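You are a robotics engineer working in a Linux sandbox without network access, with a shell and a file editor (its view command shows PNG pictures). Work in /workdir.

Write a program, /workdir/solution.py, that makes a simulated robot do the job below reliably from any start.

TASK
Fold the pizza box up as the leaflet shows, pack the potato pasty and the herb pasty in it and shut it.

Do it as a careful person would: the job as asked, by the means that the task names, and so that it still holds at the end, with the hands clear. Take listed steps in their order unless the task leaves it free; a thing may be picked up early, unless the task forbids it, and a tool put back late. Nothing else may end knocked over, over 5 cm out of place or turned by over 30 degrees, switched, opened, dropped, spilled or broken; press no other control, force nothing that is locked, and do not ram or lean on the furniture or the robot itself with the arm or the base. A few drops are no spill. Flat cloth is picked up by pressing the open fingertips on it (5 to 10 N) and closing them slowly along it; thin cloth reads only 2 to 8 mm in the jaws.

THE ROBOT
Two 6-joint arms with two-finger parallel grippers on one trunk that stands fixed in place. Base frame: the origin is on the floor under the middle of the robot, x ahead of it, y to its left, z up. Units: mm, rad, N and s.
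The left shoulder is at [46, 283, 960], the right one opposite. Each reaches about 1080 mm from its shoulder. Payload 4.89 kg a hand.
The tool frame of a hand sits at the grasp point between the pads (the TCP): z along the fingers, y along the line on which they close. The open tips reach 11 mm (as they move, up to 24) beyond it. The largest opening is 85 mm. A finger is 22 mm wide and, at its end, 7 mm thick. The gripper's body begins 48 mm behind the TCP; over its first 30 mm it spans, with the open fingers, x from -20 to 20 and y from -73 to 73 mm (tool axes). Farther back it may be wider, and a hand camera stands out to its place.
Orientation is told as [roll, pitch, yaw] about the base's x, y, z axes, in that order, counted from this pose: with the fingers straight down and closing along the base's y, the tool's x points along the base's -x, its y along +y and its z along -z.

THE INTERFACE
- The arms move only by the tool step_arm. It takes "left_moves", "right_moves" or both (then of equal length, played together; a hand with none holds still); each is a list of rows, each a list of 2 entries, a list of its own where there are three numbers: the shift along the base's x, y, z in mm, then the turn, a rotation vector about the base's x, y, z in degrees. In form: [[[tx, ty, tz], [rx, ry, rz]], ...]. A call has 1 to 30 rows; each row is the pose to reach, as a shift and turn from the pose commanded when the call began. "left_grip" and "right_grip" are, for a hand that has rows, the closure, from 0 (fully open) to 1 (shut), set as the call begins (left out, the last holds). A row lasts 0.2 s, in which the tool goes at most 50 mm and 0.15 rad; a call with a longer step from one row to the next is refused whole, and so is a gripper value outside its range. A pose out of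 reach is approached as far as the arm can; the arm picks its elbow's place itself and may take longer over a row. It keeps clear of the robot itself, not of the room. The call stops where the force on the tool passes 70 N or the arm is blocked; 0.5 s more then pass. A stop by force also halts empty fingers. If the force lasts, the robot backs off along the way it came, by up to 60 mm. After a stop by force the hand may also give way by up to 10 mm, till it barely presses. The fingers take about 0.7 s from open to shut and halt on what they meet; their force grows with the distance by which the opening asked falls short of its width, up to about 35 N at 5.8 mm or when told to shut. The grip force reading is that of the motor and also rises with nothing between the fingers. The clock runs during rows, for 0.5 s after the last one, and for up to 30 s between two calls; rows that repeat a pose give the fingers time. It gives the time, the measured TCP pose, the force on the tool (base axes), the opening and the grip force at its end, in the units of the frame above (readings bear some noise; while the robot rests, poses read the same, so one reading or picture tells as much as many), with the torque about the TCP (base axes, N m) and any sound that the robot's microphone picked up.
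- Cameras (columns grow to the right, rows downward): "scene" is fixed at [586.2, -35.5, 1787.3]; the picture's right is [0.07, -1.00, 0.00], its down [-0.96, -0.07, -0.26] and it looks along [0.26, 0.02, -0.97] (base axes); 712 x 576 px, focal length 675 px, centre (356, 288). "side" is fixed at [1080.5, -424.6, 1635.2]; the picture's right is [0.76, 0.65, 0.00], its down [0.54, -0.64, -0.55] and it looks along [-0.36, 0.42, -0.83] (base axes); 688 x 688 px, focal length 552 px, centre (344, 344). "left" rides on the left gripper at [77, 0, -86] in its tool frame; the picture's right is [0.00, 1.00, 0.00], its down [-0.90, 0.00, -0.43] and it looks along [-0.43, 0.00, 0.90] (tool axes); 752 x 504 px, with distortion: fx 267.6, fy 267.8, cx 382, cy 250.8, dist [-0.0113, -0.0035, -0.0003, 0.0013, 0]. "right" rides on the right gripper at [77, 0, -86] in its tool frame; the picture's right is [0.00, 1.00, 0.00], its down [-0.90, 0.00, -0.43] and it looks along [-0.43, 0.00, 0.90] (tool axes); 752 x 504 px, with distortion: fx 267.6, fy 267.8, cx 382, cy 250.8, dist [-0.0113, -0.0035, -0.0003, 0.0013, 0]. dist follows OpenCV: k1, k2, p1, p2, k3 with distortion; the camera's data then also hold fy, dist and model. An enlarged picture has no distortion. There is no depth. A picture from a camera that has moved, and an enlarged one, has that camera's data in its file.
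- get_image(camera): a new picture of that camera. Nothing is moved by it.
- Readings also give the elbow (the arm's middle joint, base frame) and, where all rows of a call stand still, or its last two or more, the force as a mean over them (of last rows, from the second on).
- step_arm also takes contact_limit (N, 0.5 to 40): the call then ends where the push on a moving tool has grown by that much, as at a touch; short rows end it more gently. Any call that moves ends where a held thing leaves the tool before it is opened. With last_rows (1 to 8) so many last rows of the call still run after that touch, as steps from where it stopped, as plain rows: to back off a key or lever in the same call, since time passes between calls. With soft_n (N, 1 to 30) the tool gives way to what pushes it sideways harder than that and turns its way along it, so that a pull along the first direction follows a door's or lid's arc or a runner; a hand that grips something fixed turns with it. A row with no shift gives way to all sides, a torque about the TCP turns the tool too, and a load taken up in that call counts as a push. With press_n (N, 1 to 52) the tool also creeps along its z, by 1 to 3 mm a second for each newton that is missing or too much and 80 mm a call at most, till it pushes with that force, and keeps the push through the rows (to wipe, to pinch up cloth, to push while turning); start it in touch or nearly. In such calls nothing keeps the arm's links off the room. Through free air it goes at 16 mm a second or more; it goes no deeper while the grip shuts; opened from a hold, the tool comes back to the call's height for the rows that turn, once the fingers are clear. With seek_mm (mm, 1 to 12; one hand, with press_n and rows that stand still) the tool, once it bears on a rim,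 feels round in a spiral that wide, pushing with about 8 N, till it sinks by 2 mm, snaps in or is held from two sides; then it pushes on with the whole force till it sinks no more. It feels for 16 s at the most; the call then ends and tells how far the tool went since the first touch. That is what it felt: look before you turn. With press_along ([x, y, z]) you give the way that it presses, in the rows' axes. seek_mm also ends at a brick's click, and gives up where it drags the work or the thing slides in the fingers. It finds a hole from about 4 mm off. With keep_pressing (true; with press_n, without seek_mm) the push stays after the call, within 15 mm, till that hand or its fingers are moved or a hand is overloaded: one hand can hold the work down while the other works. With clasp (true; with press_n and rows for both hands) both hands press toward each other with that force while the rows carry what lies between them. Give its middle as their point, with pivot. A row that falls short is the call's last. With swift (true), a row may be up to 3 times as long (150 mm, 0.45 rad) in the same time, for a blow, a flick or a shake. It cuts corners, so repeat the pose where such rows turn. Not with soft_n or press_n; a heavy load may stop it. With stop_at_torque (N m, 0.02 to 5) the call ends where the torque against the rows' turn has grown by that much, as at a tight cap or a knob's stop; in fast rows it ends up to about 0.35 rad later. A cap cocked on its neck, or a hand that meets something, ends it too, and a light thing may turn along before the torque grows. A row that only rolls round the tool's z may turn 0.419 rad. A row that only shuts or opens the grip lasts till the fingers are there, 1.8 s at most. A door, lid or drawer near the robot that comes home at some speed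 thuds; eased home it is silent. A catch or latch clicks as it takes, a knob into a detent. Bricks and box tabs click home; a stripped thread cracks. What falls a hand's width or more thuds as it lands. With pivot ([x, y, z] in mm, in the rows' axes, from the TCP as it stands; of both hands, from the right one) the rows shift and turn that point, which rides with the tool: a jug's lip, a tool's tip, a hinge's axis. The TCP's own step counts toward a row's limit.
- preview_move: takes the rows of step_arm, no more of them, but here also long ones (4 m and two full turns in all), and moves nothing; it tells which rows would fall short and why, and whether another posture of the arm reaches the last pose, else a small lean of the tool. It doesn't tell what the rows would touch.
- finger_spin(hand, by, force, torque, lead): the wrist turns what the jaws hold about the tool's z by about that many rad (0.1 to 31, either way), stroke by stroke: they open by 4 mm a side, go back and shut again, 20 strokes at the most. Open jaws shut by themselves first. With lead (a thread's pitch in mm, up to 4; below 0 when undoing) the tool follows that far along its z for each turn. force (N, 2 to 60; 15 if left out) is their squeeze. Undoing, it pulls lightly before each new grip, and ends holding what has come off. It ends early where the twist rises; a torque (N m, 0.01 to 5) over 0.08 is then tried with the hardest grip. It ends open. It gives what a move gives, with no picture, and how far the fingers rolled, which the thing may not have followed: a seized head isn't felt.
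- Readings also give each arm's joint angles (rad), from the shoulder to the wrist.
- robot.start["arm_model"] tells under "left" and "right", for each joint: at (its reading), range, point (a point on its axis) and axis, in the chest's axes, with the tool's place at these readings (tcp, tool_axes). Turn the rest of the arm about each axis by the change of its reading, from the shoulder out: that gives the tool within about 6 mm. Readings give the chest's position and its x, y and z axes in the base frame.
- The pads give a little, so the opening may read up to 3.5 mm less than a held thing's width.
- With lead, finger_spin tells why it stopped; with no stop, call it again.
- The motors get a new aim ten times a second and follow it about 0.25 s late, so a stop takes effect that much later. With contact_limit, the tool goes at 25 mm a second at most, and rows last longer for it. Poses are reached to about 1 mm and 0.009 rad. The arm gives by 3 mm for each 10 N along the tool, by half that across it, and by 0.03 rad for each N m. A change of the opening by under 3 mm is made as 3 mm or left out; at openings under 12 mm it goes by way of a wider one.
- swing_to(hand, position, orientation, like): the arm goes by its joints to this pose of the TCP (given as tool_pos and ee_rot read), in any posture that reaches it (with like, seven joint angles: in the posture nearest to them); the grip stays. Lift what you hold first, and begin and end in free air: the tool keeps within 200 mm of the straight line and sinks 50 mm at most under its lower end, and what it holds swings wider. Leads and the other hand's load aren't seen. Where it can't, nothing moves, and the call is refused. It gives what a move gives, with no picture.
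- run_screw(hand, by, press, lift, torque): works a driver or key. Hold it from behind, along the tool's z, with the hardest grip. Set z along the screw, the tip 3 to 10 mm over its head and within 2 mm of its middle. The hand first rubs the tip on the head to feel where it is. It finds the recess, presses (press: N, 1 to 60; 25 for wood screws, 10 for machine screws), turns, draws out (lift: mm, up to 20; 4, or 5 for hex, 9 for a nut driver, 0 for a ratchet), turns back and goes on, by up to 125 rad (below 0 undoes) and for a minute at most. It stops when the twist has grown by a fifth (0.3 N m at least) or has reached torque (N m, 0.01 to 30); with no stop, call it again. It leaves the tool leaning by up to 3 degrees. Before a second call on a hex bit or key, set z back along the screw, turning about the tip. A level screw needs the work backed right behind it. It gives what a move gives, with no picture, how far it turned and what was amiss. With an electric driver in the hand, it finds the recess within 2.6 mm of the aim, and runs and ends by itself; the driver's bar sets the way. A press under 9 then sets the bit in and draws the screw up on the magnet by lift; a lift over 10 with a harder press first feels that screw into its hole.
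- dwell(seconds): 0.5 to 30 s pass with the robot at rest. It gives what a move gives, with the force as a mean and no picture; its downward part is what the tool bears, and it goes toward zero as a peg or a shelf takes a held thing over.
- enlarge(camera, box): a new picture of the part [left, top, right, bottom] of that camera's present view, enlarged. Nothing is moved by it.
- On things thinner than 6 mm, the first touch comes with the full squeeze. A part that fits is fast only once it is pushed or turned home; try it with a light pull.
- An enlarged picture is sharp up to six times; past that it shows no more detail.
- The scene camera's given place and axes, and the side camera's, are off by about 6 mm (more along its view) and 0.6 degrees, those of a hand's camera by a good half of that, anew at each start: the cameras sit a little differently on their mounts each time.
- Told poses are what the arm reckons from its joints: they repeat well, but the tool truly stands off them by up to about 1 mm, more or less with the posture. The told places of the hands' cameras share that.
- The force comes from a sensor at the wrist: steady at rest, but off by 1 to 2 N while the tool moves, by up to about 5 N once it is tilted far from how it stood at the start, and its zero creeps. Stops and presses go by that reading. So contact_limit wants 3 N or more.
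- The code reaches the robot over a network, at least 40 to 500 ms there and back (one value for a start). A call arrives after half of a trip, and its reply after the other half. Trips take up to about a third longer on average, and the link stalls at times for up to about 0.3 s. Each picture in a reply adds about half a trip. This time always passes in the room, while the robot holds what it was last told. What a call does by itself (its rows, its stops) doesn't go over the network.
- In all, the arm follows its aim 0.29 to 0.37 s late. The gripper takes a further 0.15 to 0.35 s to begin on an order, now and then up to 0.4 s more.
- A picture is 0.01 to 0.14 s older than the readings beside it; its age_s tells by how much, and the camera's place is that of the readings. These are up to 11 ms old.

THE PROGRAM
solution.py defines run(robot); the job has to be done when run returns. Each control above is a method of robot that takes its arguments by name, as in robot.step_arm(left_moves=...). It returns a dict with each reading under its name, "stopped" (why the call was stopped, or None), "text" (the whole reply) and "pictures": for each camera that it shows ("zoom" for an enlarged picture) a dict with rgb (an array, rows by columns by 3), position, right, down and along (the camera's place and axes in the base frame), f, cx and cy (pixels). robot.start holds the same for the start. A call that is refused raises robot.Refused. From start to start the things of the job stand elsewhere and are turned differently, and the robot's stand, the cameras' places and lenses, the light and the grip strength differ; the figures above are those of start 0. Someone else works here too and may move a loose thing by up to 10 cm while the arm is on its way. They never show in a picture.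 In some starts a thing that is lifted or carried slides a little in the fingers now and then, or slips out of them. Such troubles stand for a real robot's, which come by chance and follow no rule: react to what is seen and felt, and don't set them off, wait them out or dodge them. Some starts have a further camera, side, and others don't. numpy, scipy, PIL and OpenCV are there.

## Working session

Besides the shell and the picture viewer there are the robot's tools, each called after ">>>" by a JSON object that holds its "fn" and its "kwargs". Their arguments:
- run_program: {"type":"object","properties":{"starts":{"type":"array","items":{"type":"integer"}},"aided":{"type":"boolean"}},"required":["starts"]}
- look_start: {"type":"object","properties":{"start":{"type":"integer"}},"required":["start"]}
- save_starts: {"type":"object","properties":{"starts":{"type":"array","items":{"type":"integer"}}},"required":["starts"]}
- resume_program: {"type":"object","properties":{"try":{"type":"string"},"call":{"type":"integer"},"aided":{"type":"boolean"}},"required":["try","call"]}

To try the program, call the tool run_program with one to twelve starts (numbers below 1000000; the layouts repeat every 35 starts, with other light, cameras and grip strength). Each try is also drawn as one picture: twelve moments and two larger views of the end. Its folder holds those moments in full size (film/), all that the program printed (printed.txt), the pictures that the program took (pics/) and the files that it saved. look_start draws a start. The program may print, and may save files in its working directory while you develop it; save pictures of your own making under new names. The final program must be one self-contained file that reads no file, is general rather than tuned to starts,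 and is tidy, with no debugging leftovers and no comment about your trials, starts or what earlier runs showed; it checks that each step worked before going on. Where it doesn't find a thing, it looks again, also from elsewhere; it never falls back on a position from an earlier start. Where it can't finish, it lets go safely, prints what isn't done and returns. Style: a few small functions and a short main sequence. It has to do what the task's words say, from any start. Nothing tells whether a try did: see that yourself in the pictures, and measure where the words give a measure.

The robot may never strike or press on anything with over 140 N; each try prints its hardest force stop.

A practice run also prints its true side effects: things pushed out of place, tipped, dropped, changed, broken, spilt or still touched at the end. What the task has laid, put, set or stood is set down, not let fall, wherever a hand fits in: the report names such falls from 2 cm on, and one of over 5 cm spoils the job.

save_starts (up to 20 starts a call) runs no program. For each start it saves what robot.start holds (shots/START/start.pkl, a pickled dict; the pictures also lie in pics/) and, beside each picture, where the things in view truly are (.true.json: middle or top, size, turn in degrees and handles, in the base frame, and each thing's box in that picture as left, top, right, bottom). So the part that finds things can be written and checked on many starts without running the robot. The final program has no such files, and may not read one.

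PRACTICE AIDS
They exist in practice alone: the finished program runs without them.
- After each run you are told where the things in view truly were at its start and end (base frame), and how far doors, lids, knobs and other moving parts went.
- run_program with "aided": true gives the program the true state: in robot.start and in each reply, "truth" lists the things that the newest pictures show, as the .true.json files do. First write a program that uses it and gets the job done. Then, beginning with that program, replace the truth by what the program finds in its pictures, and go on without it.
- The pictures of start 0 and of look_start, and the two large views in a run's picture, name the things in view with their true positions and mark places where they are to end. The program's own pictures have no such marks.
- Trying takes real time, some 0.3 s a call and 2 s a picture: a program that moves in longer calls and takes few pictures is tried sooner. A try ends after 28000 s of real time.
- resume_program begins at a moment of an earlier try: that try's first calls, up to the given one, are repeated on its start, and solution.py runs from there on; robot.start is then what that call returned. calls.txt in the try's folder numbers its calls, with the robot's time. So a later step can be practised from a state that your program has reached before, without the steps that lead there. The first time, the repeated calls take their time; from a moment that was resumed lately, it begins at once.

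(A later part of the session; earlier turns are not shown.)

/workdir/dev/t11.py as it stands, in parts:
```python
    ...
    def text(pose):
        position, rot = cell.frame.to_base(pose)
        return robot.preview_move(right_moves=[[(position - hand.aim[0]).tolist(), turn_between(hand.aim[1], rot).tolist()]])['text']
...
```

View /workdir/runs/055_start74/film.png

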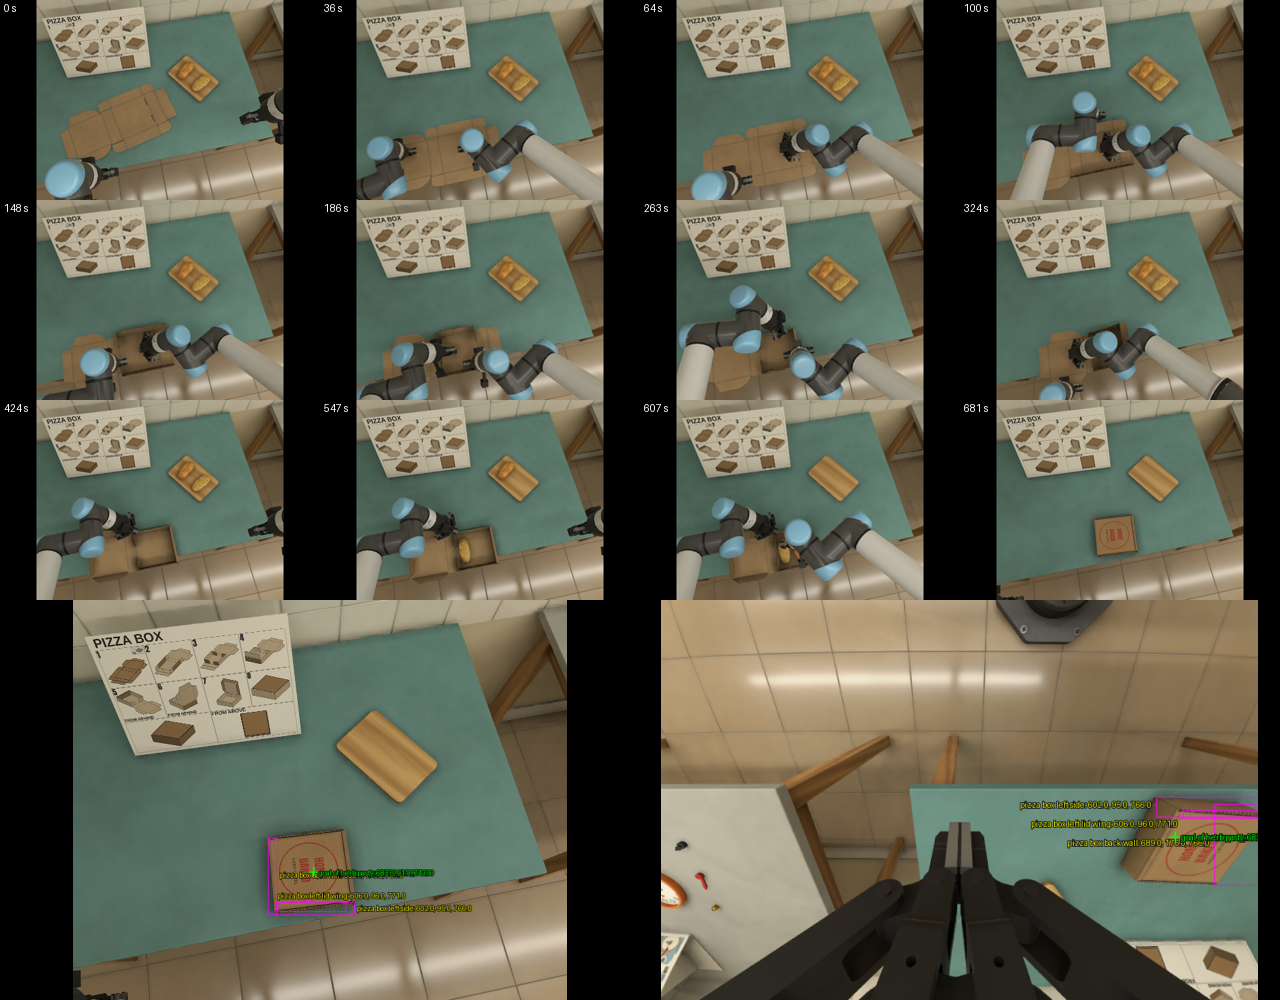

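>>> {"fn": "run_program", "kwargs": {"starts": [20,21,22,23,24,25,26,27,28,29]}}

```text
start 20: the program ran to its end; ended at 567 s after 276 calls; force stops 0; side effects: none; picture: runs/056_start20/film.png
truly, at the start (base frame, mm): pizza box middle [741.0, 287.0, 741.0], turned -10.0 degrees; potato pasty middle [906.0, -48.0, 763.0], turned -168.0 degrees; pizza box inside top [741.0, 289.0, 743.0], turned -10.0 degrees; herb pasty middle [918.0, -147.0, 763.0], turned -177.0 degrees; pizza box left side middle [637.0, 306.0, 741.0], turned to 0.0 degrees (shut 90.0, open 0.0); pizza box left front ear middle [617.0, 195.0, 741.0], turned to -0.0 degrees (shut 90.0, open 0.0); pizza box left back ear middle [657.0, 415.0, 741.0], turned to 0.0 degrees (shut 90.0, open 0.0); pizza box front wall middle [721.0, 178.0, 741.0], turned to -0.0 degrees (shut 90.0, open 0.0); pizza box back wall middle [761.0, 397.0, 741.0], turned to -0.0 degrees (shut 90.0, open 0.0); pizza box wall top middle [716.0, 150.0, 741.0], turned to -0.0 degrees (shut 90.0, open 0.0); pizza box inner wall middle [711.0, 123.0, 741.0], turned to 0.0 degrees (shut 90.0, open 0.0); pizza box left lid wing middle [686.0, 521.0, 741.0], turned to 0.0 degrees (shut 90.0, open 0.0); pizza box right side middle [846.0, 268.0, 741.0], turned to 0.0 degrees (shut 90.0, open 0.0); pizza box lid middle [780.0, 501.0, 741.0], turned to 0.0 degrees (shut 90.0, open 0.0); pizza box right front ear middle [825.0, 157.0, 741.0], turned to -0.0 degrees (shut 90.0, open 0.0); pizza box right back ear middle [865.0, 377.0, 741.0], turned to 0.0 degrees (shut 90.0, open 0.0)
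truly, at the end (base frame, mm): pizza box middle [677.0, 92.0, 741.0], turned -5.0 degrees; potato pasty middle [682.0, 80.0, 754.0], turned 175.0 degrees; pizza box inside top [677.0, 94.0, 743.0], turned -5.0 degrees; herb pasty middle [685.0, 147.0, 754.0], turned 177.0 degrees; pizza box left back ear middle [630.0, 179.0, 766.0], turned to 92.7 degrees (shut 90.0, open 0.0); pizza box back wall middle [684.0, 178.0, 766.0], turned to 90.6 degrees (shut 90.0, open 0.0); pizza box left lid wing middle [599.0, 100.0, 771.0], turned to 87.8 degrees (shut 90.0, open 0.0); pizza box left side middle [595.0, 99.0, 766.0], turned to 89.5 degrees (shut 90.0, open 0.0); pizza box right back ear middle [737.0, 169.0, 766.0], turned to 92.0 degrees (shut 90.0, open 0.0)
truly, parts that move: pizza box left side turns from 90 (shut) to 0 (open) degrees: 0 at the start, 0 to 136.1 on the way, 89.5 at the end; pizza box left front ear turns from 90 (shut) to 0 (open) degrees: -0 at the start, -3.4 to 159.7 on the way, 89.6 at the end; pizza box left back ear turns from 90 (shut) to 0 (open) degrees: 0 at the start, -3.4 to 158.7 on the way, 92.7 at the end; pizza box front wall turns from 90 (shut) to 0 (open) degrees: -0 at the start, -0 to 92.8 on the way, 89.4 at the end; pizza box back wall turns from 90 (shut) to 0 (open) degrees: -0 at the start, -0.2 to 90.6 on the way, 90.6 at the end; pizza box wall top turns from 90 (shut) to 0 (open) degrees: -0 at the start, -0 to 95 on the way, 93.2 at the end; pizza box inner wall turns from 90 (shut) to 0 (open) degrees: 0 at the start, 0 to 111.8 on the way, 86 at the end; pizza box left lid wing turns from 90 (shut) to 0 (open) degrees: 0 at the start, 0 to 100.4 on the way, 87.8 at the end
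The box is folded, packed and shut.

start 21: the program ran to its end; ended at 625 s after 284 calls; force stops 0; side effects: none; picture: runs/056_start21/film.png
truly, at the start (base frame, mm): pizza box middle [807.0, 214.0, 741.0], turned -6.0 degrees; potato pasty middle [855.0, -229.0, 763.0], turned -8.0 degrees; pizza box inside top [807.0, 215.0, 743.0], turned -6.0 degrees; herb pasty middle [878.0, -132.0, 763.0], turned -17.0 degrees
truly, at the end (base frame, mm): pizza box middle [680.0, 87.0, 741.0], turned -7.0 degrees; potato pasty middle [687.0, 143.0, 754.0], turned -2.0 degrees; pizza box inside top [680.0, 88.0, 743.0], turned -7.0 degrees; herb pasty middle [681.0, 72.0, 754.0], turned -10.0 degrees; pizza box left back ear middle [636.0, 175.0, 766.0], turned to 92.7 degrees (shut 90.0, open 0.0); pizza box back wall middle [690.0, 172.0, 766.0], turned to 90.5 degrees (shut 90.0, open 0.0); pizza box left lid wing middle [603.0, 98.0, 771.0], turned to 87.8 degrees (shut 90.0, open 0.0); pizza box left side middle [599.0, 97.0, 766.0], turned to 89.6 degrees (shut 90.0, open 0.0)
truly, parts that move: pizza box left lid wing turns from 90 (shut) to 0 (open) degrees: 0 at the start, 0 to 101.6 on the way, 87.8 at the end; pizza box left back ear turns from 90 (shut) to 0 (open) degrees: 0 at the start, -2.7 to 159.4 on the way, 92.7 at the end; pizza box left side turns from 90 (shut) to 0 (open) degrees: 0 at the start, 0 to 135.8 on the way, 89.6 at the end; pizza box lid turns from 90 (shut) to 0 (open) degrees: 0 at the start, -1 to 89.9 on the way, 89.9 at the end; pizza box back wall turns from 90 (shut) to 0 (open) degrees: -0 at the start, -0.1 to 90.6 on the way, 90.5 at the end; pizza box lid flap turns from 90 (shut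) to 0 (open) degrees: 0 at the start, 0 to 167.9 on the way, 97.6 at the end; pizza box left front ear turns from 90 (shut) to 0 (open) degrees: -0 at the start, -2.7 to 159.5 on the way, 89.6 at the end; pizza box front wall turns from 90 (shut) to 0 (open) degrees: -0 at the start, -0 to 92 on the way, 89.4 at the end
The box is folded, packed and shut.

start 22: the program ran to its end; ended at 578 s after 273 calls; force stops 0; side effects: none; picture: runs/056_start22/film.png
truly, at the start (base frame, mm): pizza box middle [823.0, 165.0, 741.0], turned -24.0 degrees; potato pasty middle [923.0, -156.0, 763.0], turned 131.0 degrees; pizza box inside top [824.0, 167.0, 743.0], turned -24.0 degrees; herb pasty middle [842.0, -215.0, 763.0], turned 122.0 degrees; pizza box left side middle [727.0, 209.0, 741.0], turned to 0.0 degrees (shut 90.0, open 0.0); pizza box left front ear middle [680.0, 107.0, 741.0], turned to -0.0 degrees (shut 90.0, open 0.0); pizza box left back ear middle [773.0, 310.0, 741.0], turned to 0.0 degrees (shut 90.0, open 0.0); cooling board middle [882.0, -186.0, 746.0], turned 126.0 degrees; pizza box front wall middle [777.0, 64.0, 741.0], turned to -0.0 degrees (shut 90.0, open 0.0); pizza box back wall middle [869.0, 266.0, 741.0], turned to -0.0 degrees (shut 90.0, open 0.0); pizza box left lid wing middle [827.0, 406.0, 741.0], turned to 0.0 degrees (shut 90.0, open 0.0); pizza box wall top middle [766.0, 38.0, 741.0], turned to -0.0 degrees (shut 90.0, open 0.0); pizza box inner wall middle [754.0, 13.0, 741.0], turned to 0.0 degrees (shut 90.0, open 0.0); pizza box lid middle [913.0, 363.0, 741.0], turned to 0.0 degrees (shut 90.0, open 0.0); pizza box right side middle [920.0, 121.0, 741.0], turned to 0.0 degrees (shut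 90.0, open 0.0); pizza box right front ear middle [873.0, 19.0, 741.0], turned to -0.0 degrees (shut 90.0, open 0.0)
truly, at the end (base frame, mm): pizza box middle [727.0, 86.0, 741.0], turned -7.0 degrees; potato pasty middle [730.0, 69.0, 754.0], turned 169.0 degrees; pizza box inside top [727.0, 88.0, 743.0], turned -7.0 degrees; herb pasty middle [736.0, 142.0, 754.0], turned 176.0 degrees; pizza box left back ear middle [683.0, 174.0, 766.0], turned to 93.1 degrees (shut 90.0, open 0.0); pizza box back wall middle [737.0, 172.0, 766.0], turned to 90.5 degrees (shut 90.0, open 0.0)
truly, parts that move: pizza box left side turns from 90 (shut) to 0 (open) degrees: 0 at the start, 0 to 135.8 on the way, 89.5 at the end; pizza box left front ear turns from 90 (shut) to 0 (open) degrees: -0 at the start, -2.8 to 159 on the way, 89.6 at the end; pizza box left back ear turns from 90 (shut) to 0 (open) degrees: 0 at the start, -2.8 to 159.7 on the way, 93.1 at the end; pizza box front wall turns from 90 (shut) to 0 (open) degrees: -0 at the start, -0 to 90.6 on the way, 89.4 at the end; pizza box back wall turns from 90 (shut) to 0 (open) degrees: -0 at the start, -0.1 to 90.6 on the way, 90.5 at the end; pizza box left lid wing turns from 90 (shut) to 0 (open) degrees: 0 at the start, 0 to 98.5 on the way, 87.8 at the end; pizza box wall top turns from 90 (shut) to 0 (open) degrees: -0 at the start, -0 to 95.1 on the way, 93.1 at the end; pizza box inner wall turns from 90 (shut) to 0 (open) degrees: 0 at the start, 0 to 118.3 on the way, 86 at the end
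The box is folded, packed and shut.

start 23: the program ran to its end; ended at 570 s after 271 calls; force stops 0; side effects: none; picture: runs/056_start23/film.png
truly, at the start (base frame, mm): pizza box middle [848.0, 189.0, 741.0], turned 22.0 degrees; potato pasty middle [919.0, -164.0, 763.0], turned 25.0 degrees; pizza box inside top [847.0, 190.0, 743.0], turned 22.0 degrees; herb pasty middle [884.0, -70.0, 763.0], turned 16.0 degrees; pizza box left back ear middle [709.0, 252.0, 741.0], turned to 0.0 degrees (shut 90.0, open 0.0); pizza box left lid wing middle [677.0, 358.0, 741.0], turned to 0.0 degrees (shut 90.0, open 0.0); pizza box left side middle [749.0, 149.0, 741.0], turned to 0.0 degrees (shut 90.0, open 0.0); pizza box back wall middle [807.0, 292.0, 741.0], turned to -0.0 degrees (shut 90.0, open 0.0); pizza box lid middle [768.0, 391.0, 741.0], turned to 0.0 degrees (shut 90.0, open 0.0); pizza box lid flap middle [730.0, 485.0, 741.0], turned to 0.0 degrees (shut 90.0, open 0.0); pizza box left front ear middle [791.0, 45.0, 741.0], turned to -0.0 degrees (shut 90.0, open 0.0); cooling board middle [902.0, -117.0, 746.0], turned 20.0 degrees; pizza box right lid wing middle [856.0, 429.0, 741.0], turned to 0.0 degrees (shut 90.0, open 0.0); pizza box right back ear middle [905.0, 331.0, 741.0], turned to 0.0 degrees (shut 90.0, open 0.0); pizza box front wall middle [889.0, 85.0, 741.0], turned to -0.0 degrees (shut 90.0, open 0.0)
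truly, at the end (base frame, mm): pizza box middle [781.0, 88.0, 741.0], turned -5.0 degrees; potato pasty middle [795.0, 141.0, 754.0], turned -12.0 degrees; pizza box inside top [782.0, 90.0, 743.0], turned -5.0 degrees; herb pasty middle [786.0, 74.0, 754.0], turned -6.0 degrees; pizza box left back ear middle [735.0, 175.0, 766.0], turned to 92.0 degrees (shut 90.0, open 0.0)
truly, parts that move: pizza box left back ear turns from 90 (shut) to 0 (open) degrees: 0 at the start, -3.3 to 159.1 on the way, 92 at the end; pizza box left lid wing turns from 90 (shut) to 0 (open) degrees: 0 at the start, 0 to 100.1 on the way, 87.8 at the end; pizza box left side turns from 90 (shut) to 0 (open) degrees: 0 at the start, 0 to 136.1 on the way, 89.5 at the end; pizza box back wall turns from 90 (shut) to 0 (open) degrees: -0 at the start, -0.2 to 90.6 on the way, 90.5 at the end; pizza box lid turns from 90 (shut) to 0 (open) degrees: 0 at the start, -1 to 89.7 on the way, 89.7 at the end; pizza box lid flap turns from 90 (shut) to 0 (open) degrees: 0 at the start, 0 to 168 on the way, 98.4 at the end; pizza box left front ear turns from 90 (shut) to 0 (open) degrees: -0 at the start, -3.4 to 157.2 on the way, 89.6 at the end; pizza box right lid wing turns from 90 (shut) to 0 (open) degrees: 0 at the start, 0 to 100.6 on the way, 87.9 at the end
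The box is folded, packed and shut.

start 24: the program ran to its end; ended at 621 s after 280 calls; force stops 0; side effects: none; picture: runs/056_start24/film.png
truly, at the start (base frame, mm): pizza box middle [748.0, 85.0, 741.0], turned -1.0 degrees; potato pasty middle [775.0, -323.0, 763.0], turned 33.0 degrees; pizza box inside top [748.0, 86.0, 743.0], turned -1.0 degrees; herb pasty middle [727.0, -235.0, 763.0], turned 24.0 degrees; pizza box left side middle [642.0, 87.0, 741.0], turned to 0.0 degrees (shut 90.0, open 0.0); pizza box left back ear middle [645.0, 198.0, 741.0], turned to 0.0 degrees (shut 90.0, open 0.0); pizza box left front ear middle [639.0, -25.0, 741.0], turned to -0.0 degrees (shut 90.0, open 0.0); pizza box left lid wing middle [658.0, 308.0, 741.0], turned to 0.0 degrees (shut 90.0, open 0.0); pizza box back wall middle [751.0, 196.0, 741.0], turned to -0.0 degrees (shut 90.0, open 0.0); cooling board middle [751.0, -279.0, 746.0], turned 28.0 degrees; pizza box lid middle [754.0, 302.0, 741.0], turned to 0.0 degrees (shut 90.0, open 0.0); pizza box front wall middle [745.0, -27.0, 741.0], turned to -0.0 degrees (shut 90.0, open 0.0); pizza box wall top middle [744.0, -54.0, 741.0], turned to -0.0 degrees (shut 90.0, open 0.0); pizza box inner wall middle [744.0, -82.0, 741.0], turned to 0.0 degrees (shut 90.0, open 0.0); pizza box right side middle [854.0, 82.0, 741.0], turned to 0.0 degrees (shut 90.0, open 0.0); pizza box right back ear middle [857.0, 193.0, 741.0], turned to 0.0 degrees (shut 90.0, open 0.0)
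truly, at the end (base frame, mm): pizza box middle [685.0, 86.0, 741.0], turned -8.0 degrees; potato pasty middle [687.0, 71.0, 754.0], turned -12.0 degrees; pizza box inside top [685.0, 88.0, 743.0], turned -8.0 degrees; herb pasty middle [693.0, 144.0, 754.0], turned -6.0 degrees; cooling board middle [751.0, -279.0, 746.0], turned 28.0 degrees; pizza box left back ear middle [643.0, 175.0, 766.0], turned to 91.8 degrees (shut 90.0, open 0.0); pizza box back wall middle [697.0, 172.0, 766.0], turned to 90.5 degrees (shut 90.0, open 0.0); pizza box left lid wing middle [608.0, 99.0, 771.0], turned to 87.9 degrees (shut 90.0, open 0.0); pizza box left side middle [604.0, 98.0, 766.0], turned to 90.0 degrees (shut 90.0, open 0.0)
truly, parts that move: pizza box left side turns from 90 (shut) to 0 (open) degrees: 0 at the start, 0 to 136.9 on the way, 90 at the end; pizza box left back ear turns from 90 (shut) to 0 (open) degrees: 0 at the start, -4.9 to 160 on the way, 91.8 at the end; pizza box left front ear turns from 90 (shut) to 0 (open) degrees: -0 at the start, -5 to 157.9 on the way, 89.6 at the end; pizza box left lid wing turns from 90 (shut) to 0 (open) degrees: 0 at the start, 0 to 103.9 on the way, 87.9 at the end; pizza box back wall turns from 90 (shut) to 0 (open) degrees: -0 at the start, -0.2 to 90.5 on the way, 90.5 at the end; pizza box lid turns from 90 (shut) to 0 (open) degrees: 0 at the start, -1 to 89.8 on the way, 89.8 at the end; pizza box front wall turns from 90 (shut) to 0 (open) degrees: -0 at the start, -0 to 91.6 on the way, 89.4 at the end; pizza box wall top turns from 90 (shut) to 0 (open) degrees: -0 at the start, -0 to 95 on the way, 93.2 at the end
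The box is folded, packed and shut.

start 25: the program ran to its end; ended at 549 s after 262 calls; force stops 0; side effects: none; picture: runs/056_start25/film.png
truly, at the start (base frame, mm): pizza box middle [834.0, 153.0, 741.0], turned 16.0 degrees; potato pasty middle [795.0, -154.0, 763.0], turned -90.0 degrees; pizza box inside top [833.0, 154.0, 743.0], turned 16.0 degrees; herb pasty middle [895.0, -162.0, 763.0], turned -99.0 degrees; pizza box left back ear middle [701.0, 230.0, 741.0], turned to 0.0 degrees (shut 90.0, open 0.0); pizza box left lid wing middle [680.0, 338.0, 741.0], turned to 0.0 degrees (shut 90.0, open 0.0); pizza box back wall middle [803.0, 260.0, 741.0], turned to -0.0 degrees (shut 90.0, open 0.0); pizza box left side middle [732.0, 123.0, 741.0], turned to 0.0 degrees (shut 90.0, open 0.0); pizza box lid middle [773.0, 361.0, 741.0], turned to 0.0 degrees (shut 90.0, open 0.0); pizza box right back ear middle [905.0, 289.0, 741.0], turned to 0.0 degrees (shut 90.0, open 0.0); pizza box lid flap middle [745.0, 459.0, 741.0], turned to 0.0 degrees (shut 90.0, open 0.0); pizza box right lid wing middle [865.0, 391.0, 741.0], turned to 0.0 degrees (shut 90.0, open 0.0); pizza box left front ear middle [763.0, 15.0, 741.0], turned to -0.0 degrees (shut 90.0, open 0.0); pizza box right side middle [936.0, 182.0, 741.0], turned to 0.0 degrees (shut 90.0, open 0.0); pizza box front wall middle [865.0, 46.0, 741.0], turned to -0.0 degrees (shut 90.0, open 0.0); pizza box wall top middle [873.0, 19.0, 741.0], turned to -0.0 degrees (shut 90.0, open 0.0)
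truly, at the end (base frame, mm): pizza box middle [782.0, 89.0, 741.0], turned -2.0 degrees; potato pasty middle [789.0, 143.0, 754.0], turned 1.0 degrees; pizza box inside top [782.0, 90.0, 743.0], turned -2.0 degrees; herb pasty middle [785.0, 75.0, 754.0], turned 176.0 degrees; pizza box left back ear middle [731.0, 173.0, 766.0], turned to 92.3 degrees (shut 90.0, open 0.0)
truly, parts that move: pizza box left back ear turns from 90 (shut) to 0 (open) degrees: 0 at the start, -3.3 to 161.1 on the way, 92.3 at the end; pizza box left lid wing turns from 90 (shut) to 0 (open) degrees: 0 at the start, 0 to 99.1 on the way, 87.8 at the end; pizza box back wall turns from 90 (shut) to 0 (open) degrees: -0 at the start, -0.3 to 90.5 on the way, 90.5 at the end; pizza box left side turns from 90 (shut) to 0 (open) degrees: 0 at the start, 0 to 136.1 on the way, 89.5 at the end; pizza box lid turns from 90 (shut) to 0 (open) degrees: 0 at the start, -1 to 89.9 on the way, 89.9 at the end; pizza box right back ear turns from 90 (shut) to 0 (open) degrees: 0 at the start, -5.2 to 156.4 on the way, 90.1 at the end; pizza box lid flap turns from 90 (shut) to 0 (open) degrees: 0 at the start, 0 to 167.9 on the way, 98.3 at the end; pizza box right lid wing turns from 90 (shut) to 0 (open) degrees: 0 at the start, 0 to 101.1 on the way, 88.1 at the end
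The box is folded, packed and shut.

start 26: the program ran to its end; ended at 554 s after 271 calls; force stops 0; side effects: none; picture: runs/056_start26/film.png
truly, at the start (base frame, mm): pizza box middle [745.0, 124.0, 741.0], turned 18.0 degrees; potato pasty middle [723.0, -325.0, 763.0], turned -32.0 degrees; pizza box inside top [745.0, 126.0, 743.0], turned 18.0 degrees; herb pasty middle [783.0, -245.0, 763.0], turned -41.0 degrees; pizza box left back ear middle [610.0, 196.0, 741.0], turned to 0.0 degrees (shut 90.0, open 0.0); pizza box left side middle [644.0, 91.0, 741.0], turned to 0.0 degrees (shut 90.0, open 0.0); pizza box left lid wing middle [585.0, 304.0, 741.0], turned to 0.0 degrees (shut 90.0, open 0.0); pizza box back wall middle [711.0, 230.0, 741.0], turned to -0.0 degrees (shut 90.0, open 0.0); cooling board middle [753.0, -285.0, 746.0], turned -37.0 degrees; pizza box lid middle [678.0, 331.0, 741.0], turned to 0.0 degrees (shut 90.0, open 0.0); pizza box left front ear middle [679.0, -16.0, 741.0], turned to -0.0 degrees (shut 90.0, open 0.0); pizza box front wall middle [780.0, 18.0, 741.0], turned to -0.0 degrees (shut 90.0, open 0.0); pizza box lid flap middle [646.0, 427.0, 741.0], turned to 0.0 degrees (shut 90.0, open 0.0); pizza box right back ear middle [811.0, 262.0, 741.0], turned to 0.0 degrees (shut 90.0, open 0.0); pizza box right lid wing middle [768.0, 364.0, 741.0], turned to 0.0 degrees (shut 90.0, open 0.0); pizza box wall top middle [788.0, -8.0, 741.0], turned to -0.0 degrees (shut 90.0, open 0.0)
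truly, at the end (base frame, mm): pizza box middle [680.0, 89.0, 741.0], turned -5.0 degrees; pizza box inside top [680.0, 91.0, 743.0], turned -5.0 degrees; herb pasty middle [675.0, 76.0, 754.0], turned -2.0 degrees; cooling board middle [753.0, -285.0, 746.0], turned -37.0 degrees; pizza box left back ear middle [632.0, 176.0, 766.0], turned to 90.9 degrees (shut 90.0, open 0.0); pizza box back wall middle [687.0, 175.0, 766.0], turned to 90.5 degrees (shut 90.0, open 0.0); pizza box left lid wing middle [602.0, 97.0, 771.0], turned to 87.8 degrees (shut 90.0, open 0.0); pizza box left side middle [598.0, 96.0, 766.0], turned to 89.6 degrees (shut 90.0, open 0.0); pizza box right back ear middle [740.0, 168.0, 766.0], turned to 90.0 degrees (shut 90.0, open 0.0)
truly, parts that move: pizza box left back ear turns from 90 (shut) to 0 (open) degrees: 0 at the start, -2.3 to 158.4 on the way, 90.9 at the end; pizza box left side turns from 90 (shut) to 0 (open) degrees: 0 at the start, 0 to 135.5 on the way, 89.6 at the end; pizza box left lid wing turns from 90 (shut) to 0 (open) degrees: 0 at the start, 0 to 99.1 on the way, 87.8 at the end; pizza box back wall turns from 90 (shut) to 0 (open) degrees: -0 at the start, -0.1 to 90.6 on the way, 90.5 at the end; pizza box lid turns from 90 (shut) to 0 (open) degrees: 0 at the start, -1 to 89.8 on the way, 89.8 at the end; pizza box left front ear turns from 90 (shut) to 0 (open) degrees: -0 at the start, -2.3 to 159.1 on the way, 89.6 at the end; pizza box front wall turns from 90 (shut) to 0 (open) degrees: -0 at the start, -0 to 92.7 on the way, 89.4 at the end; pizza box lid flap turns from 90 (shut) to 0 (open) degrees: 0 at the start, 0 to 168.1 on the way, 98.2 at the end
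The box is folded, packed and shut.

start 27: the program ran to its end; ended at 558 s after 268 calls; force stops 0; side effects: none; picture: runs/056_start27/film.png
truly, at the start (base frame, mm): pizza box middle [775.0, 191.0, 741.0], turned -23.0 degrees; potato pasty middle [901.0, -122.0, 763.0], turned 162.0 degrees; pizza box inside top [776.0, 192.0, 743.0], turned -23.0 degrees; herb pasty middle [861.0, -214.0, 763.0], turned 153.0 degrees; pizza box left back ear middle [720.0, 334.0, 741.0], turned to 0.0 degrees (shut 90.0, open 0.0); pizza box left side middle [677.0, 232.0, 741.0], turned to 0.0 degrees (shut 90.0, open 0.0); pizza box left lid wing middle [772.0, 431.0, 741.0], turned to 0.0 degrees (shut 90.0, open 0.0); pizza box back wall middle [818.0, 293.0, 741.0], turned to -0.0 degrees (shut 90.0, open 0.0); pizza box left front ear middle [634.0, 128.0, 741.0], turned to -0.0 degrees (shut 90.0, open 0.0); pizza box lid middle [859.0, 391.0, 741.0], turned to 0.0 degrees (shut 90.0, open 0.0); pizza box front wall middle [732.0, 88.0, 741.0], turned to -0.0 degrees (shut 90.0, open 0.0); pizza box right back ear middle [916.0, 251.0, 741.0], turned to 0.0 degrees (shut 90.0, open 0.0); pizza box lid flap middle [899.0, 484.0, 741.0], turned to 0.0 degrees (shut 90.0, open 0.0); pizza box wall top middle [721.0, 62.0, 741.0], turned to -0.0 degrees (shut 90.0, open 0.0); pizza box right side middle [873.0, 149.0, 741.0], turned to 0.0 degrees (shut 90.0, open 0.0); pizza box right lid wing middle [949.0, 357.0, 741.0], turned to 0.0 degrees (shut 90.0, open 0.0)
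truly, at the end (base frame, mm): pizza box middle [727.0, 88.0, 741.0], turned -4.0 degrees; potato pasty middle [732.0, 76.0, 754.0], turned 176.0 degrees; pizza box inside top [727.0, 90.0, 743.0], turned -4.0 degrees; herb pasty middle [733.0, 143.0, 754.0], turned 178.0 degrees; pizza box left back ear middle [678.0, 173.0, 766.0], turned to 92.4 degrees (shut 90.0, open 0.0); pizza box back wall middle [732.0, 174.0, 766.0], turned to 90.5 degrees (shut 90.0, open 0.0)
truly, parts that move: pizza box left back ear turns from 90 (shut) to 0 (open) degrees: 0 at the start, -2.9 to 160.1 on the way, 92.4 at the end; pizza box left side turns from 90 (shut) to 0 (open) degrees: 0 at the start, 0 to 135.9 on the way, 89.5 at the end; pizza box left lid wing turns from 90 (shut) to 0 (open) degrees: 0 at the start, 0 to 95.4 on the way, 87.8 at the end; pizza box back wall turns from 90 (shut) to 0 (open) degrees: -0 at the start, -0.1 to 90.5 on the way, 90.5 at the end; pizza box left front ear turns from 90 (shut) to 0 (open) degrees: -0 at the start, -2.9 to 159.5 on the way, 89.6 at the end; pizza box lid turns from 90 (shut) to 0 (open) degrees: 0 at the start, -1 to 89.7 on the way, 89.7 at the end; pizza box front wall turns from 90 (shut) to 0 (open) degrees: -0 at the start, -0 to 91.3 on the way, 89.4 at the end; pizza box right back ear turns from 90 (shut) to 0 (open) degrees: 0 at the start, -6.1 to 154.3 on the way, 90.1 at the end
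The box is folded, packed and shut.

start 28: the program ran to its end; ended at 656 s after 299 calls; force stops 0; side effects: none; picture: runs/056_start28/film.png
truly, at the start (base frame, mm): pizza box middle [754.0, 134.0, 741.0], turned -15.0 degrees; potato pasty middle [982.0, -114.0, 763.0], turned 96.0 degrees; pizza box inside top [754.0, 136.0, 743.0], turned -15.0 degrees; herb pasty middle [882.0, -116.0, 763.0], turned 87.0 degrees; pizza box left back ear middle [679.0, 268.0, 741.0], turned to 0.0 degrees (shut 90.0, open 0.0); pizza box left side middle [651.0, 161.0, 741.0], turned to -0.0 degrees (shut 90.0, open 0.0); pizza box left lid wing middle [716.0, 372.0, 741.0], turned to 0.0 degrees (shut 90.0, open 0.0); pizza box left front ear middle [623.0, 52.0, 741.0], turned to -0.0 degrees (shut 90.0, open 0.0); pizza box back wall middle [782.0, 242.0, 741.0], turned to -0.0 degrees (shut 90.0, open 0.0); pizza box lid middle [808.0, 345.0, 741.0], turned to 0.0 degrees (shut 90.0, open 0.0); pizza box front wall middle [726.0, 27.0, 741.0], turned to -0.0 degrees (shut 90.0, open 0.0); pizza box wall top middle [719.0, 0.0, 741.0], turned to -0.0 degrees (shut 90.0, open 0.0); pizza box inner wall middle [712.0, -27.0, 741.0], turned to 0.0 degrees (shut 90.0, open 0.0); pizza box right back ear middle [884.0, 215.0, 741.0], turned to 0.0 degrees (shut 90.0, open 0.0); pizza box right side middle [857.0, 108.0, 741.0], turned to 0.0 degrees (shut 90.0, open 0.0); pizza box lid flap middle [834.0, 443.0, 741.0], turned to 0.0 degrees (shut 90.0, open 0.0)
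truly, at the end (base frame, mm): pizza box middle [733.0, 88.0, 741.0], turned -6.0 degrees; potato pasty middle [738.0, 73.0, 754.0], turned 175.0 degrees; pizza box inside top [733.0, 89.0, 743.0], turned -6.0 degrees; herb pasty middle [741.0, 141.0, 754.0], turned -6.0 degrees; pizza box left back ear middle [687.0, 174.0, 766.0], turned to 93.4 degrees (shut 90.0, open 0.0); pizza box back wall middle [741.0, 174.0, 766.0], turned to 90.5 degrees (shut 90.0, open 0.0)
truly, parts that move: pizza box left back ear turns from 90 (shut) to 0 (open) degrees: 0 at the start, -1.9 to 162.7 on the way, 93.4 at the end; pizza box left side turns from 90 (shut) to 0 (open) degrees: -0 at the start, -0 to 135.3 on the way, 89.5 at the end; pizza box left lid wing turns from 90 (shut) to 0 (open) degrees: 0 at the start, 0 to 99.4 on the way, 87.8 at the end; pizza box left front ear turns from 90 (shut) to 0 (open) degrees: -0 at the start, -1.9 to 156.1 on the way, 89.6 at the end; pizza box back wall turns from 90 (shut) to 0 (open) degrees: -0 at the start, -0 to 90.5 on the way, 90.5 at the end; pizza box lid turns from 90 (shut) to 0 (open) degrees: 0 at the start, -1 to 89.6 on the way, 89.6 at the end; pizza box front wall turns from 90 (shut) to 0 (open) degrees: -0 at the start, -0 to 90.6 on the way, 89.4 at the end; pizza box wall top turns from 90 (shut) to 0 (open) degrees: -0 at the start, -0 to 95.1 on the way, 93.2 at the end
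The box is folded, packed and shut.

start 29: the program ran to its end; ended at 584 s after 298 calls; force stops 0; side effects: none; picture: runs/056_start29/film.png
truly, at the start (base frame, mm): pizza box middle [837.0, 221.0, 741.0], turned -9.0 degrees; potato pasty middle [996.0, -62.0, 763.0], turned 148.0 degrees; pizza box inside top [837.0, 222.0, 743.0], turned -9.0 degrees; herb pasty middle [935.0, -141.0, 763.0], turned 139.0 degrees; pizza box left back ear middle [748.0, 346.0, 741.0], turned to 0.0 degrees (shut 90.0, open 0.0); pizza box left lid wing middle [774.0, 453.0, 741.0], turned to 0.0 degrees (shut 90.0, open 0.0); pizza box left side middle [732.0, 236.0, 741.0], turned to 0.0 degrees (shut 90.0, open 0.0); pizza box back wall middle [853.0, 331.0, 741.0], turned to -0.0 degrees (shut 90.0, open 0.0); pizza box lid middle [869.0, 436.0, 741.0], turned to 0.0 degrees (shut 90.0, open 0.0); pizza box left front ear middle [715.0, 125.0, 741.0], turned to -0.0 degrees (shut 90.0, open 0.0); pizza box lid flap middle [884.0, 536.0, 741.0], turned to 0.0 degrees (shut 90.0, open 0.0); pizza box right back ear middle [958.0, 315.0, 741.0], turned to 0.0 degrees (shut 90.0, open 0.0); pizza box front wall middle [820.0, 111.0, 741.0], turned to -0.0 degrees (shut 90.0, open 0.0); pizza box right lid wing middle [964.0, 425.0, 741.0], turned to 0.0 degrees (shut 90.0, open 0.0); pizza box right side middle [942.0, 205.0, 741.0], turned to 0.0 degrees (shut 90.0, open 0.0); pizza box wall top middle [816.0, 83.0, 741.0], turned to -0.0 degrees (shut 90.0, open 0.0)
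truly, at the end (base frame, mm): pizza box middle [732.0, 85.0, 741.0], turned -5.0 degrees; potato pasty middle [740.0, 73.0, 754.0], turned 176.0 degrees; pizza box inside top [732.0, 87.0, 743.0], turned -5.0 degrees; herb pasty middle [742.0, 139.0, 754.0], turned 175.0 degrees; pizza box left back ear middle [685.0, 172.0, 766.0], turned to 91.7 degrees (shut 90.0, open 0.0); pizza box back wall middle [739.0, 171.0, 766.0], turned to 90.5 degrees (shut 90.0, open 0.0)
truly, parts that move: pizza box left back ear turns from 90 (shut) to 0 (open) degrees: 0 at the start, -4.6 to 158.2 on the way, 91.7 at the end; pizza box left lid wing turns from 90 (shut) to 0 (open) degrees: 0 at the start, 0 to 97.1 on the way, 87.8 at the end; pizza box left side turns from 90 (shut) to 0 (open) degrees: 0 at the start, 0 to 136.8 on the way, 89.5 at the end; pizza box back wall turns from 90 (shut) to 0 (open) degrees: -0 at the start, -0.5 to 90.6 on the way, 90.5 at the end; pizza box lid turns from 90 (shut) to 0 (open) degrees: 0 at the start, -1 to 90.1 on the way, 90.1 at the end; pizza box left front ear turns from 90 (shut) to 0 (open) degrees: -0 at the start, -4.7 to 156.5 on the way, 89.6 at the end; pizza box lid flap turns from 90 (shut) to 0 (open) degrees: 0 at the start, 0 to 169.2 on the way, 98.9 at the end; pizza box right back ear turns from 90 (shut) to 0 (open) degrees: 0 at the start, -3.4 to 159 on the way, 92 at the end
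The box is folded, packed and shut.
```

```bash
cd /workdir; cmp solution.py dev/final_055.py && cmp solution.py runs/056_start26/solution.py && echo same; for s in 20 21 22 23 24 25 26 27 28 29; do echo $s $(ls runs/056_start$s/pics | grep png | tr '\n' ' '); done; cat mont.py
```

```text
same
20 000_left.png 000_right.png 000_scene.png 000_side.png 002_scene.png 004_left.png 007_left.png 009_left.png 018_left.png 027_left.png 176_left.png 224_scene.png 227_right.png 230_right.png 231_right.png 244_right.png 250_right.png 256_scene.png 260_right.png 264_right.png 268_right.png 269_right.png 280_right.png 286_right.png
21 000_left.png 000_right.png 000_scene.png 000_side.png 002_scene.png 004_left.png 007_left.png 009_left.png 018_left.png 027_left.png 177_left.png 225_scene.png 228_right.png 231_right.png 234_right.png 235_right.png 241_right.png 244_right.png 245_right.png 256_right.png 263_right.png 269_scene.png 272_right.png 275_right.png 276_right.png 290_right.png 296_right.png
22 000_left.png 000_right.png 000_scene.png 000_side.png 002_scene.png 004_left.png 007_left.png 009_left.png 018_left.png 027_left.png 175_left.png 224_scene.png 227_right.png 230_right.png 231_right.png 244_right.png 250_right.png 257_scene.png 261_right.png 264_right.png 265_right.png 278_right.png 284_right.png
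23 000_left.png 000_right.png 000_scene.png 000_side.png 002_scene.png 004_left.png 007_left.png 009_left.png 018_left.png 028_left.png 037_left.png 178_left.png 227_scene.png 230_right.png 233_right.png 234_right.png 245_right.png 251_right.png 257_scene.png 260_right.png 263_right.png 264_right.png 277_right.png 283_right.png
24 000_left.png 000_right.png 000_scene.png 000_side.png 002_scene.png 004_left.png 007_left.png 009_left.png 019_left.png 028_left.png 182_left.png 231_scene.png 234_right.png 237_right.png 238_right.png 251_right.png 257_right.png 263_scene.png 266_right.png 269_right.png 270_right.png 285_right.png 291_right.png
25 000_left.png 000_right.png 000_scene.png 000_side.png 002_scene.png 004_left.png 007_left.png 009_left.png 018_left.png 030_left.png 173_left.png 222_scene.png 225_right.png 228_right.png 229_right.png 238_right.png 244_right.png 250_scene.png 253_right.png 256_right.png 257_right.png 265_right.png 272_right.png
26 000_left.png 000_right.png 000_scene.png 000_side.png 002_scene.png 004_left.png 007_left.png 009_left.png 018_left.png 027_left.png 036_left.png 178_left.png 226_scene.png 229_right.png 232_right.png 233_right.png 244_right.png 250_right.png 256_scene.png 259_right.png 262_right.png 263_right.png 273_right.png 280_right.png
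27 000_left.png 000_right.png 000_scene.png 000_side.png 002_scene.png 004_left.png 007_left.png 009_left.png 018_left.png 027_left.png 169_left.png 218_scene.png 221_right.png 224_right.png 225_right.png 239_right.png 245_right.png 252_scene.png 255_right.png 258_right.png 259_right.png 272_right.png 278_right.png
28 000_left.png 000_right.png 000_scene.png 000_side.png 002_scene.png 004_left.png 007_left.png 009_left.png 018_left.png 027_left.png 175_left.png 224_scene.png 227_right.png 230_right.png 231_right.png 244_right.png 250_right.png 257_scene.png 267_right.png 277_right.png 286_right.png 289_right.png 290_right.png 305_right.png 311_right.png
29 000_left.png 000_right.png 000_scene.png 000_side.png 002_scene.png 004_left.png 007_left.png 009_left.png 019_left.png 028_left.png 177_left.png 225_scene.png 229_right.png 232_right.png 233_right.png 251_right.png 257_right.png 264_scene.png 270_right.png 276_right.png 286_right.png 290_right.png 291_right.png 302_right.png 308_right.png
import sys,glob
from PIL import Image,ImageDraw
# usage: mont.py out cols width files...
out,cols,w=sys.argv[1],int(sys.argv[2]),int(sys.argv[3]); fs=sys.argv[4:]
ims=[Image.open(f).convert('RGB') for f in fs]; ims=[i.resize((w,int(i.height*w/i.width)),Image.LANCZOS) for i in ims]
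h=max(i.height for i in ims); W=Image.new('RGB',(cols*w,-(-len(ims)//cols)*h))
for k,i in enumerate(ims):
    ImageDraw.Draw(i).text((3,3),fs[k].split('/')[-1][:-4],fill=(255,255,0)); W.paste(i,(k%cols*w,k//cols*h))
W.save(out)
```

View /workdir/runs/056_start26/film.png

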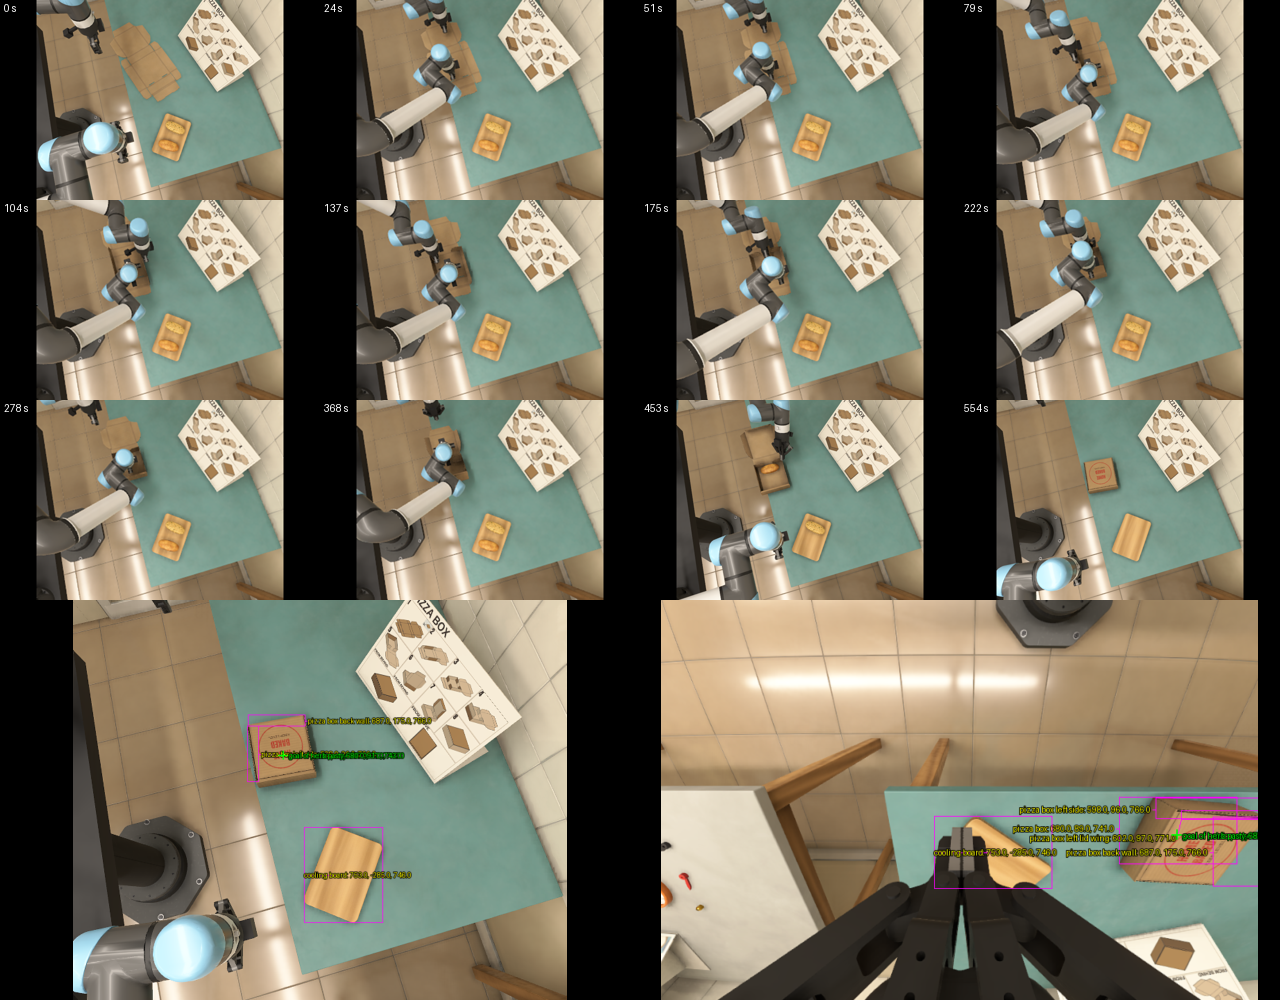

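```bash
cd /workdir && python3 - <<'E'
import glob
from PIL import Image, ImageDraw
W=Image.new('RGB',(5*376,2*252+2*304))
for k,s in enumerate(range(20,30)):
    f=sorted(glob.glob(f'runs/056_start{s}/pics/*_right.png'))[-1]
    i=Image.open(f).convert('RGB'); w,h=i.size
    i=i.crop((w//2-188,20,w//2+188,272)); ImageDraw.Draw(i).text((3,3),str(s),fill=(255,255,0))
    W.paste(i,(k%5*376,k//5*556))
    e=Image.open(sorted(glob.glob(f'runs/056_start{s}/film/*.png'))[-1]).convert('RGB').resize((376,304),Image.LANCZOS)
    W.paste(e,(k%5*376,k//5*556+252))
W.save('/tmp/end056.png')
E
python3 mont.py /tmp/s21.png 4 470 runs/056_start21/pics/{225_scene,228_right,231_right,234_right,235_right,241_right,244_right,245_right,256_right,263_right,269_scene,296_right}.png; sed -n 218,250p runs/056_start21/calls.txt
```

```text
218 491.2 s step_arm
219 492.8 s step_arm
220 495.0 s step_arm
221 496.3 s step_arm
222 496.7 s get_image
223 499.1 s step_arm
224 500.2 s step_arm
225 503.2 s step_arm
226 504.8 s step_arm
227 507.1 s step_arm
228 507.5 s get_image
229 508.5 s preview_move
230 510.8 s step_arm
231 511.2 s get_image
232 512.3 s preview_move
233 513.4 s step_arm
234 513.8 s get_image
235 514.8 s get_image
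236 516.4 s step_arm
237 519.6 s step_arm
238 520.8 s step_arm
239 522.7 s step_arm
240 524.8 s step_arm
241 526.6 s dwell
242 528.5 s step_arm
243 530.1 s step_arm
244 532.0 s step_arm
245 534.0 s step_arm
246 535.7 s step_arm
247 540.7 s step_arm
248 541.0 s get_image
249 543.4 s step_arm
250 546.0 s step_arm
```

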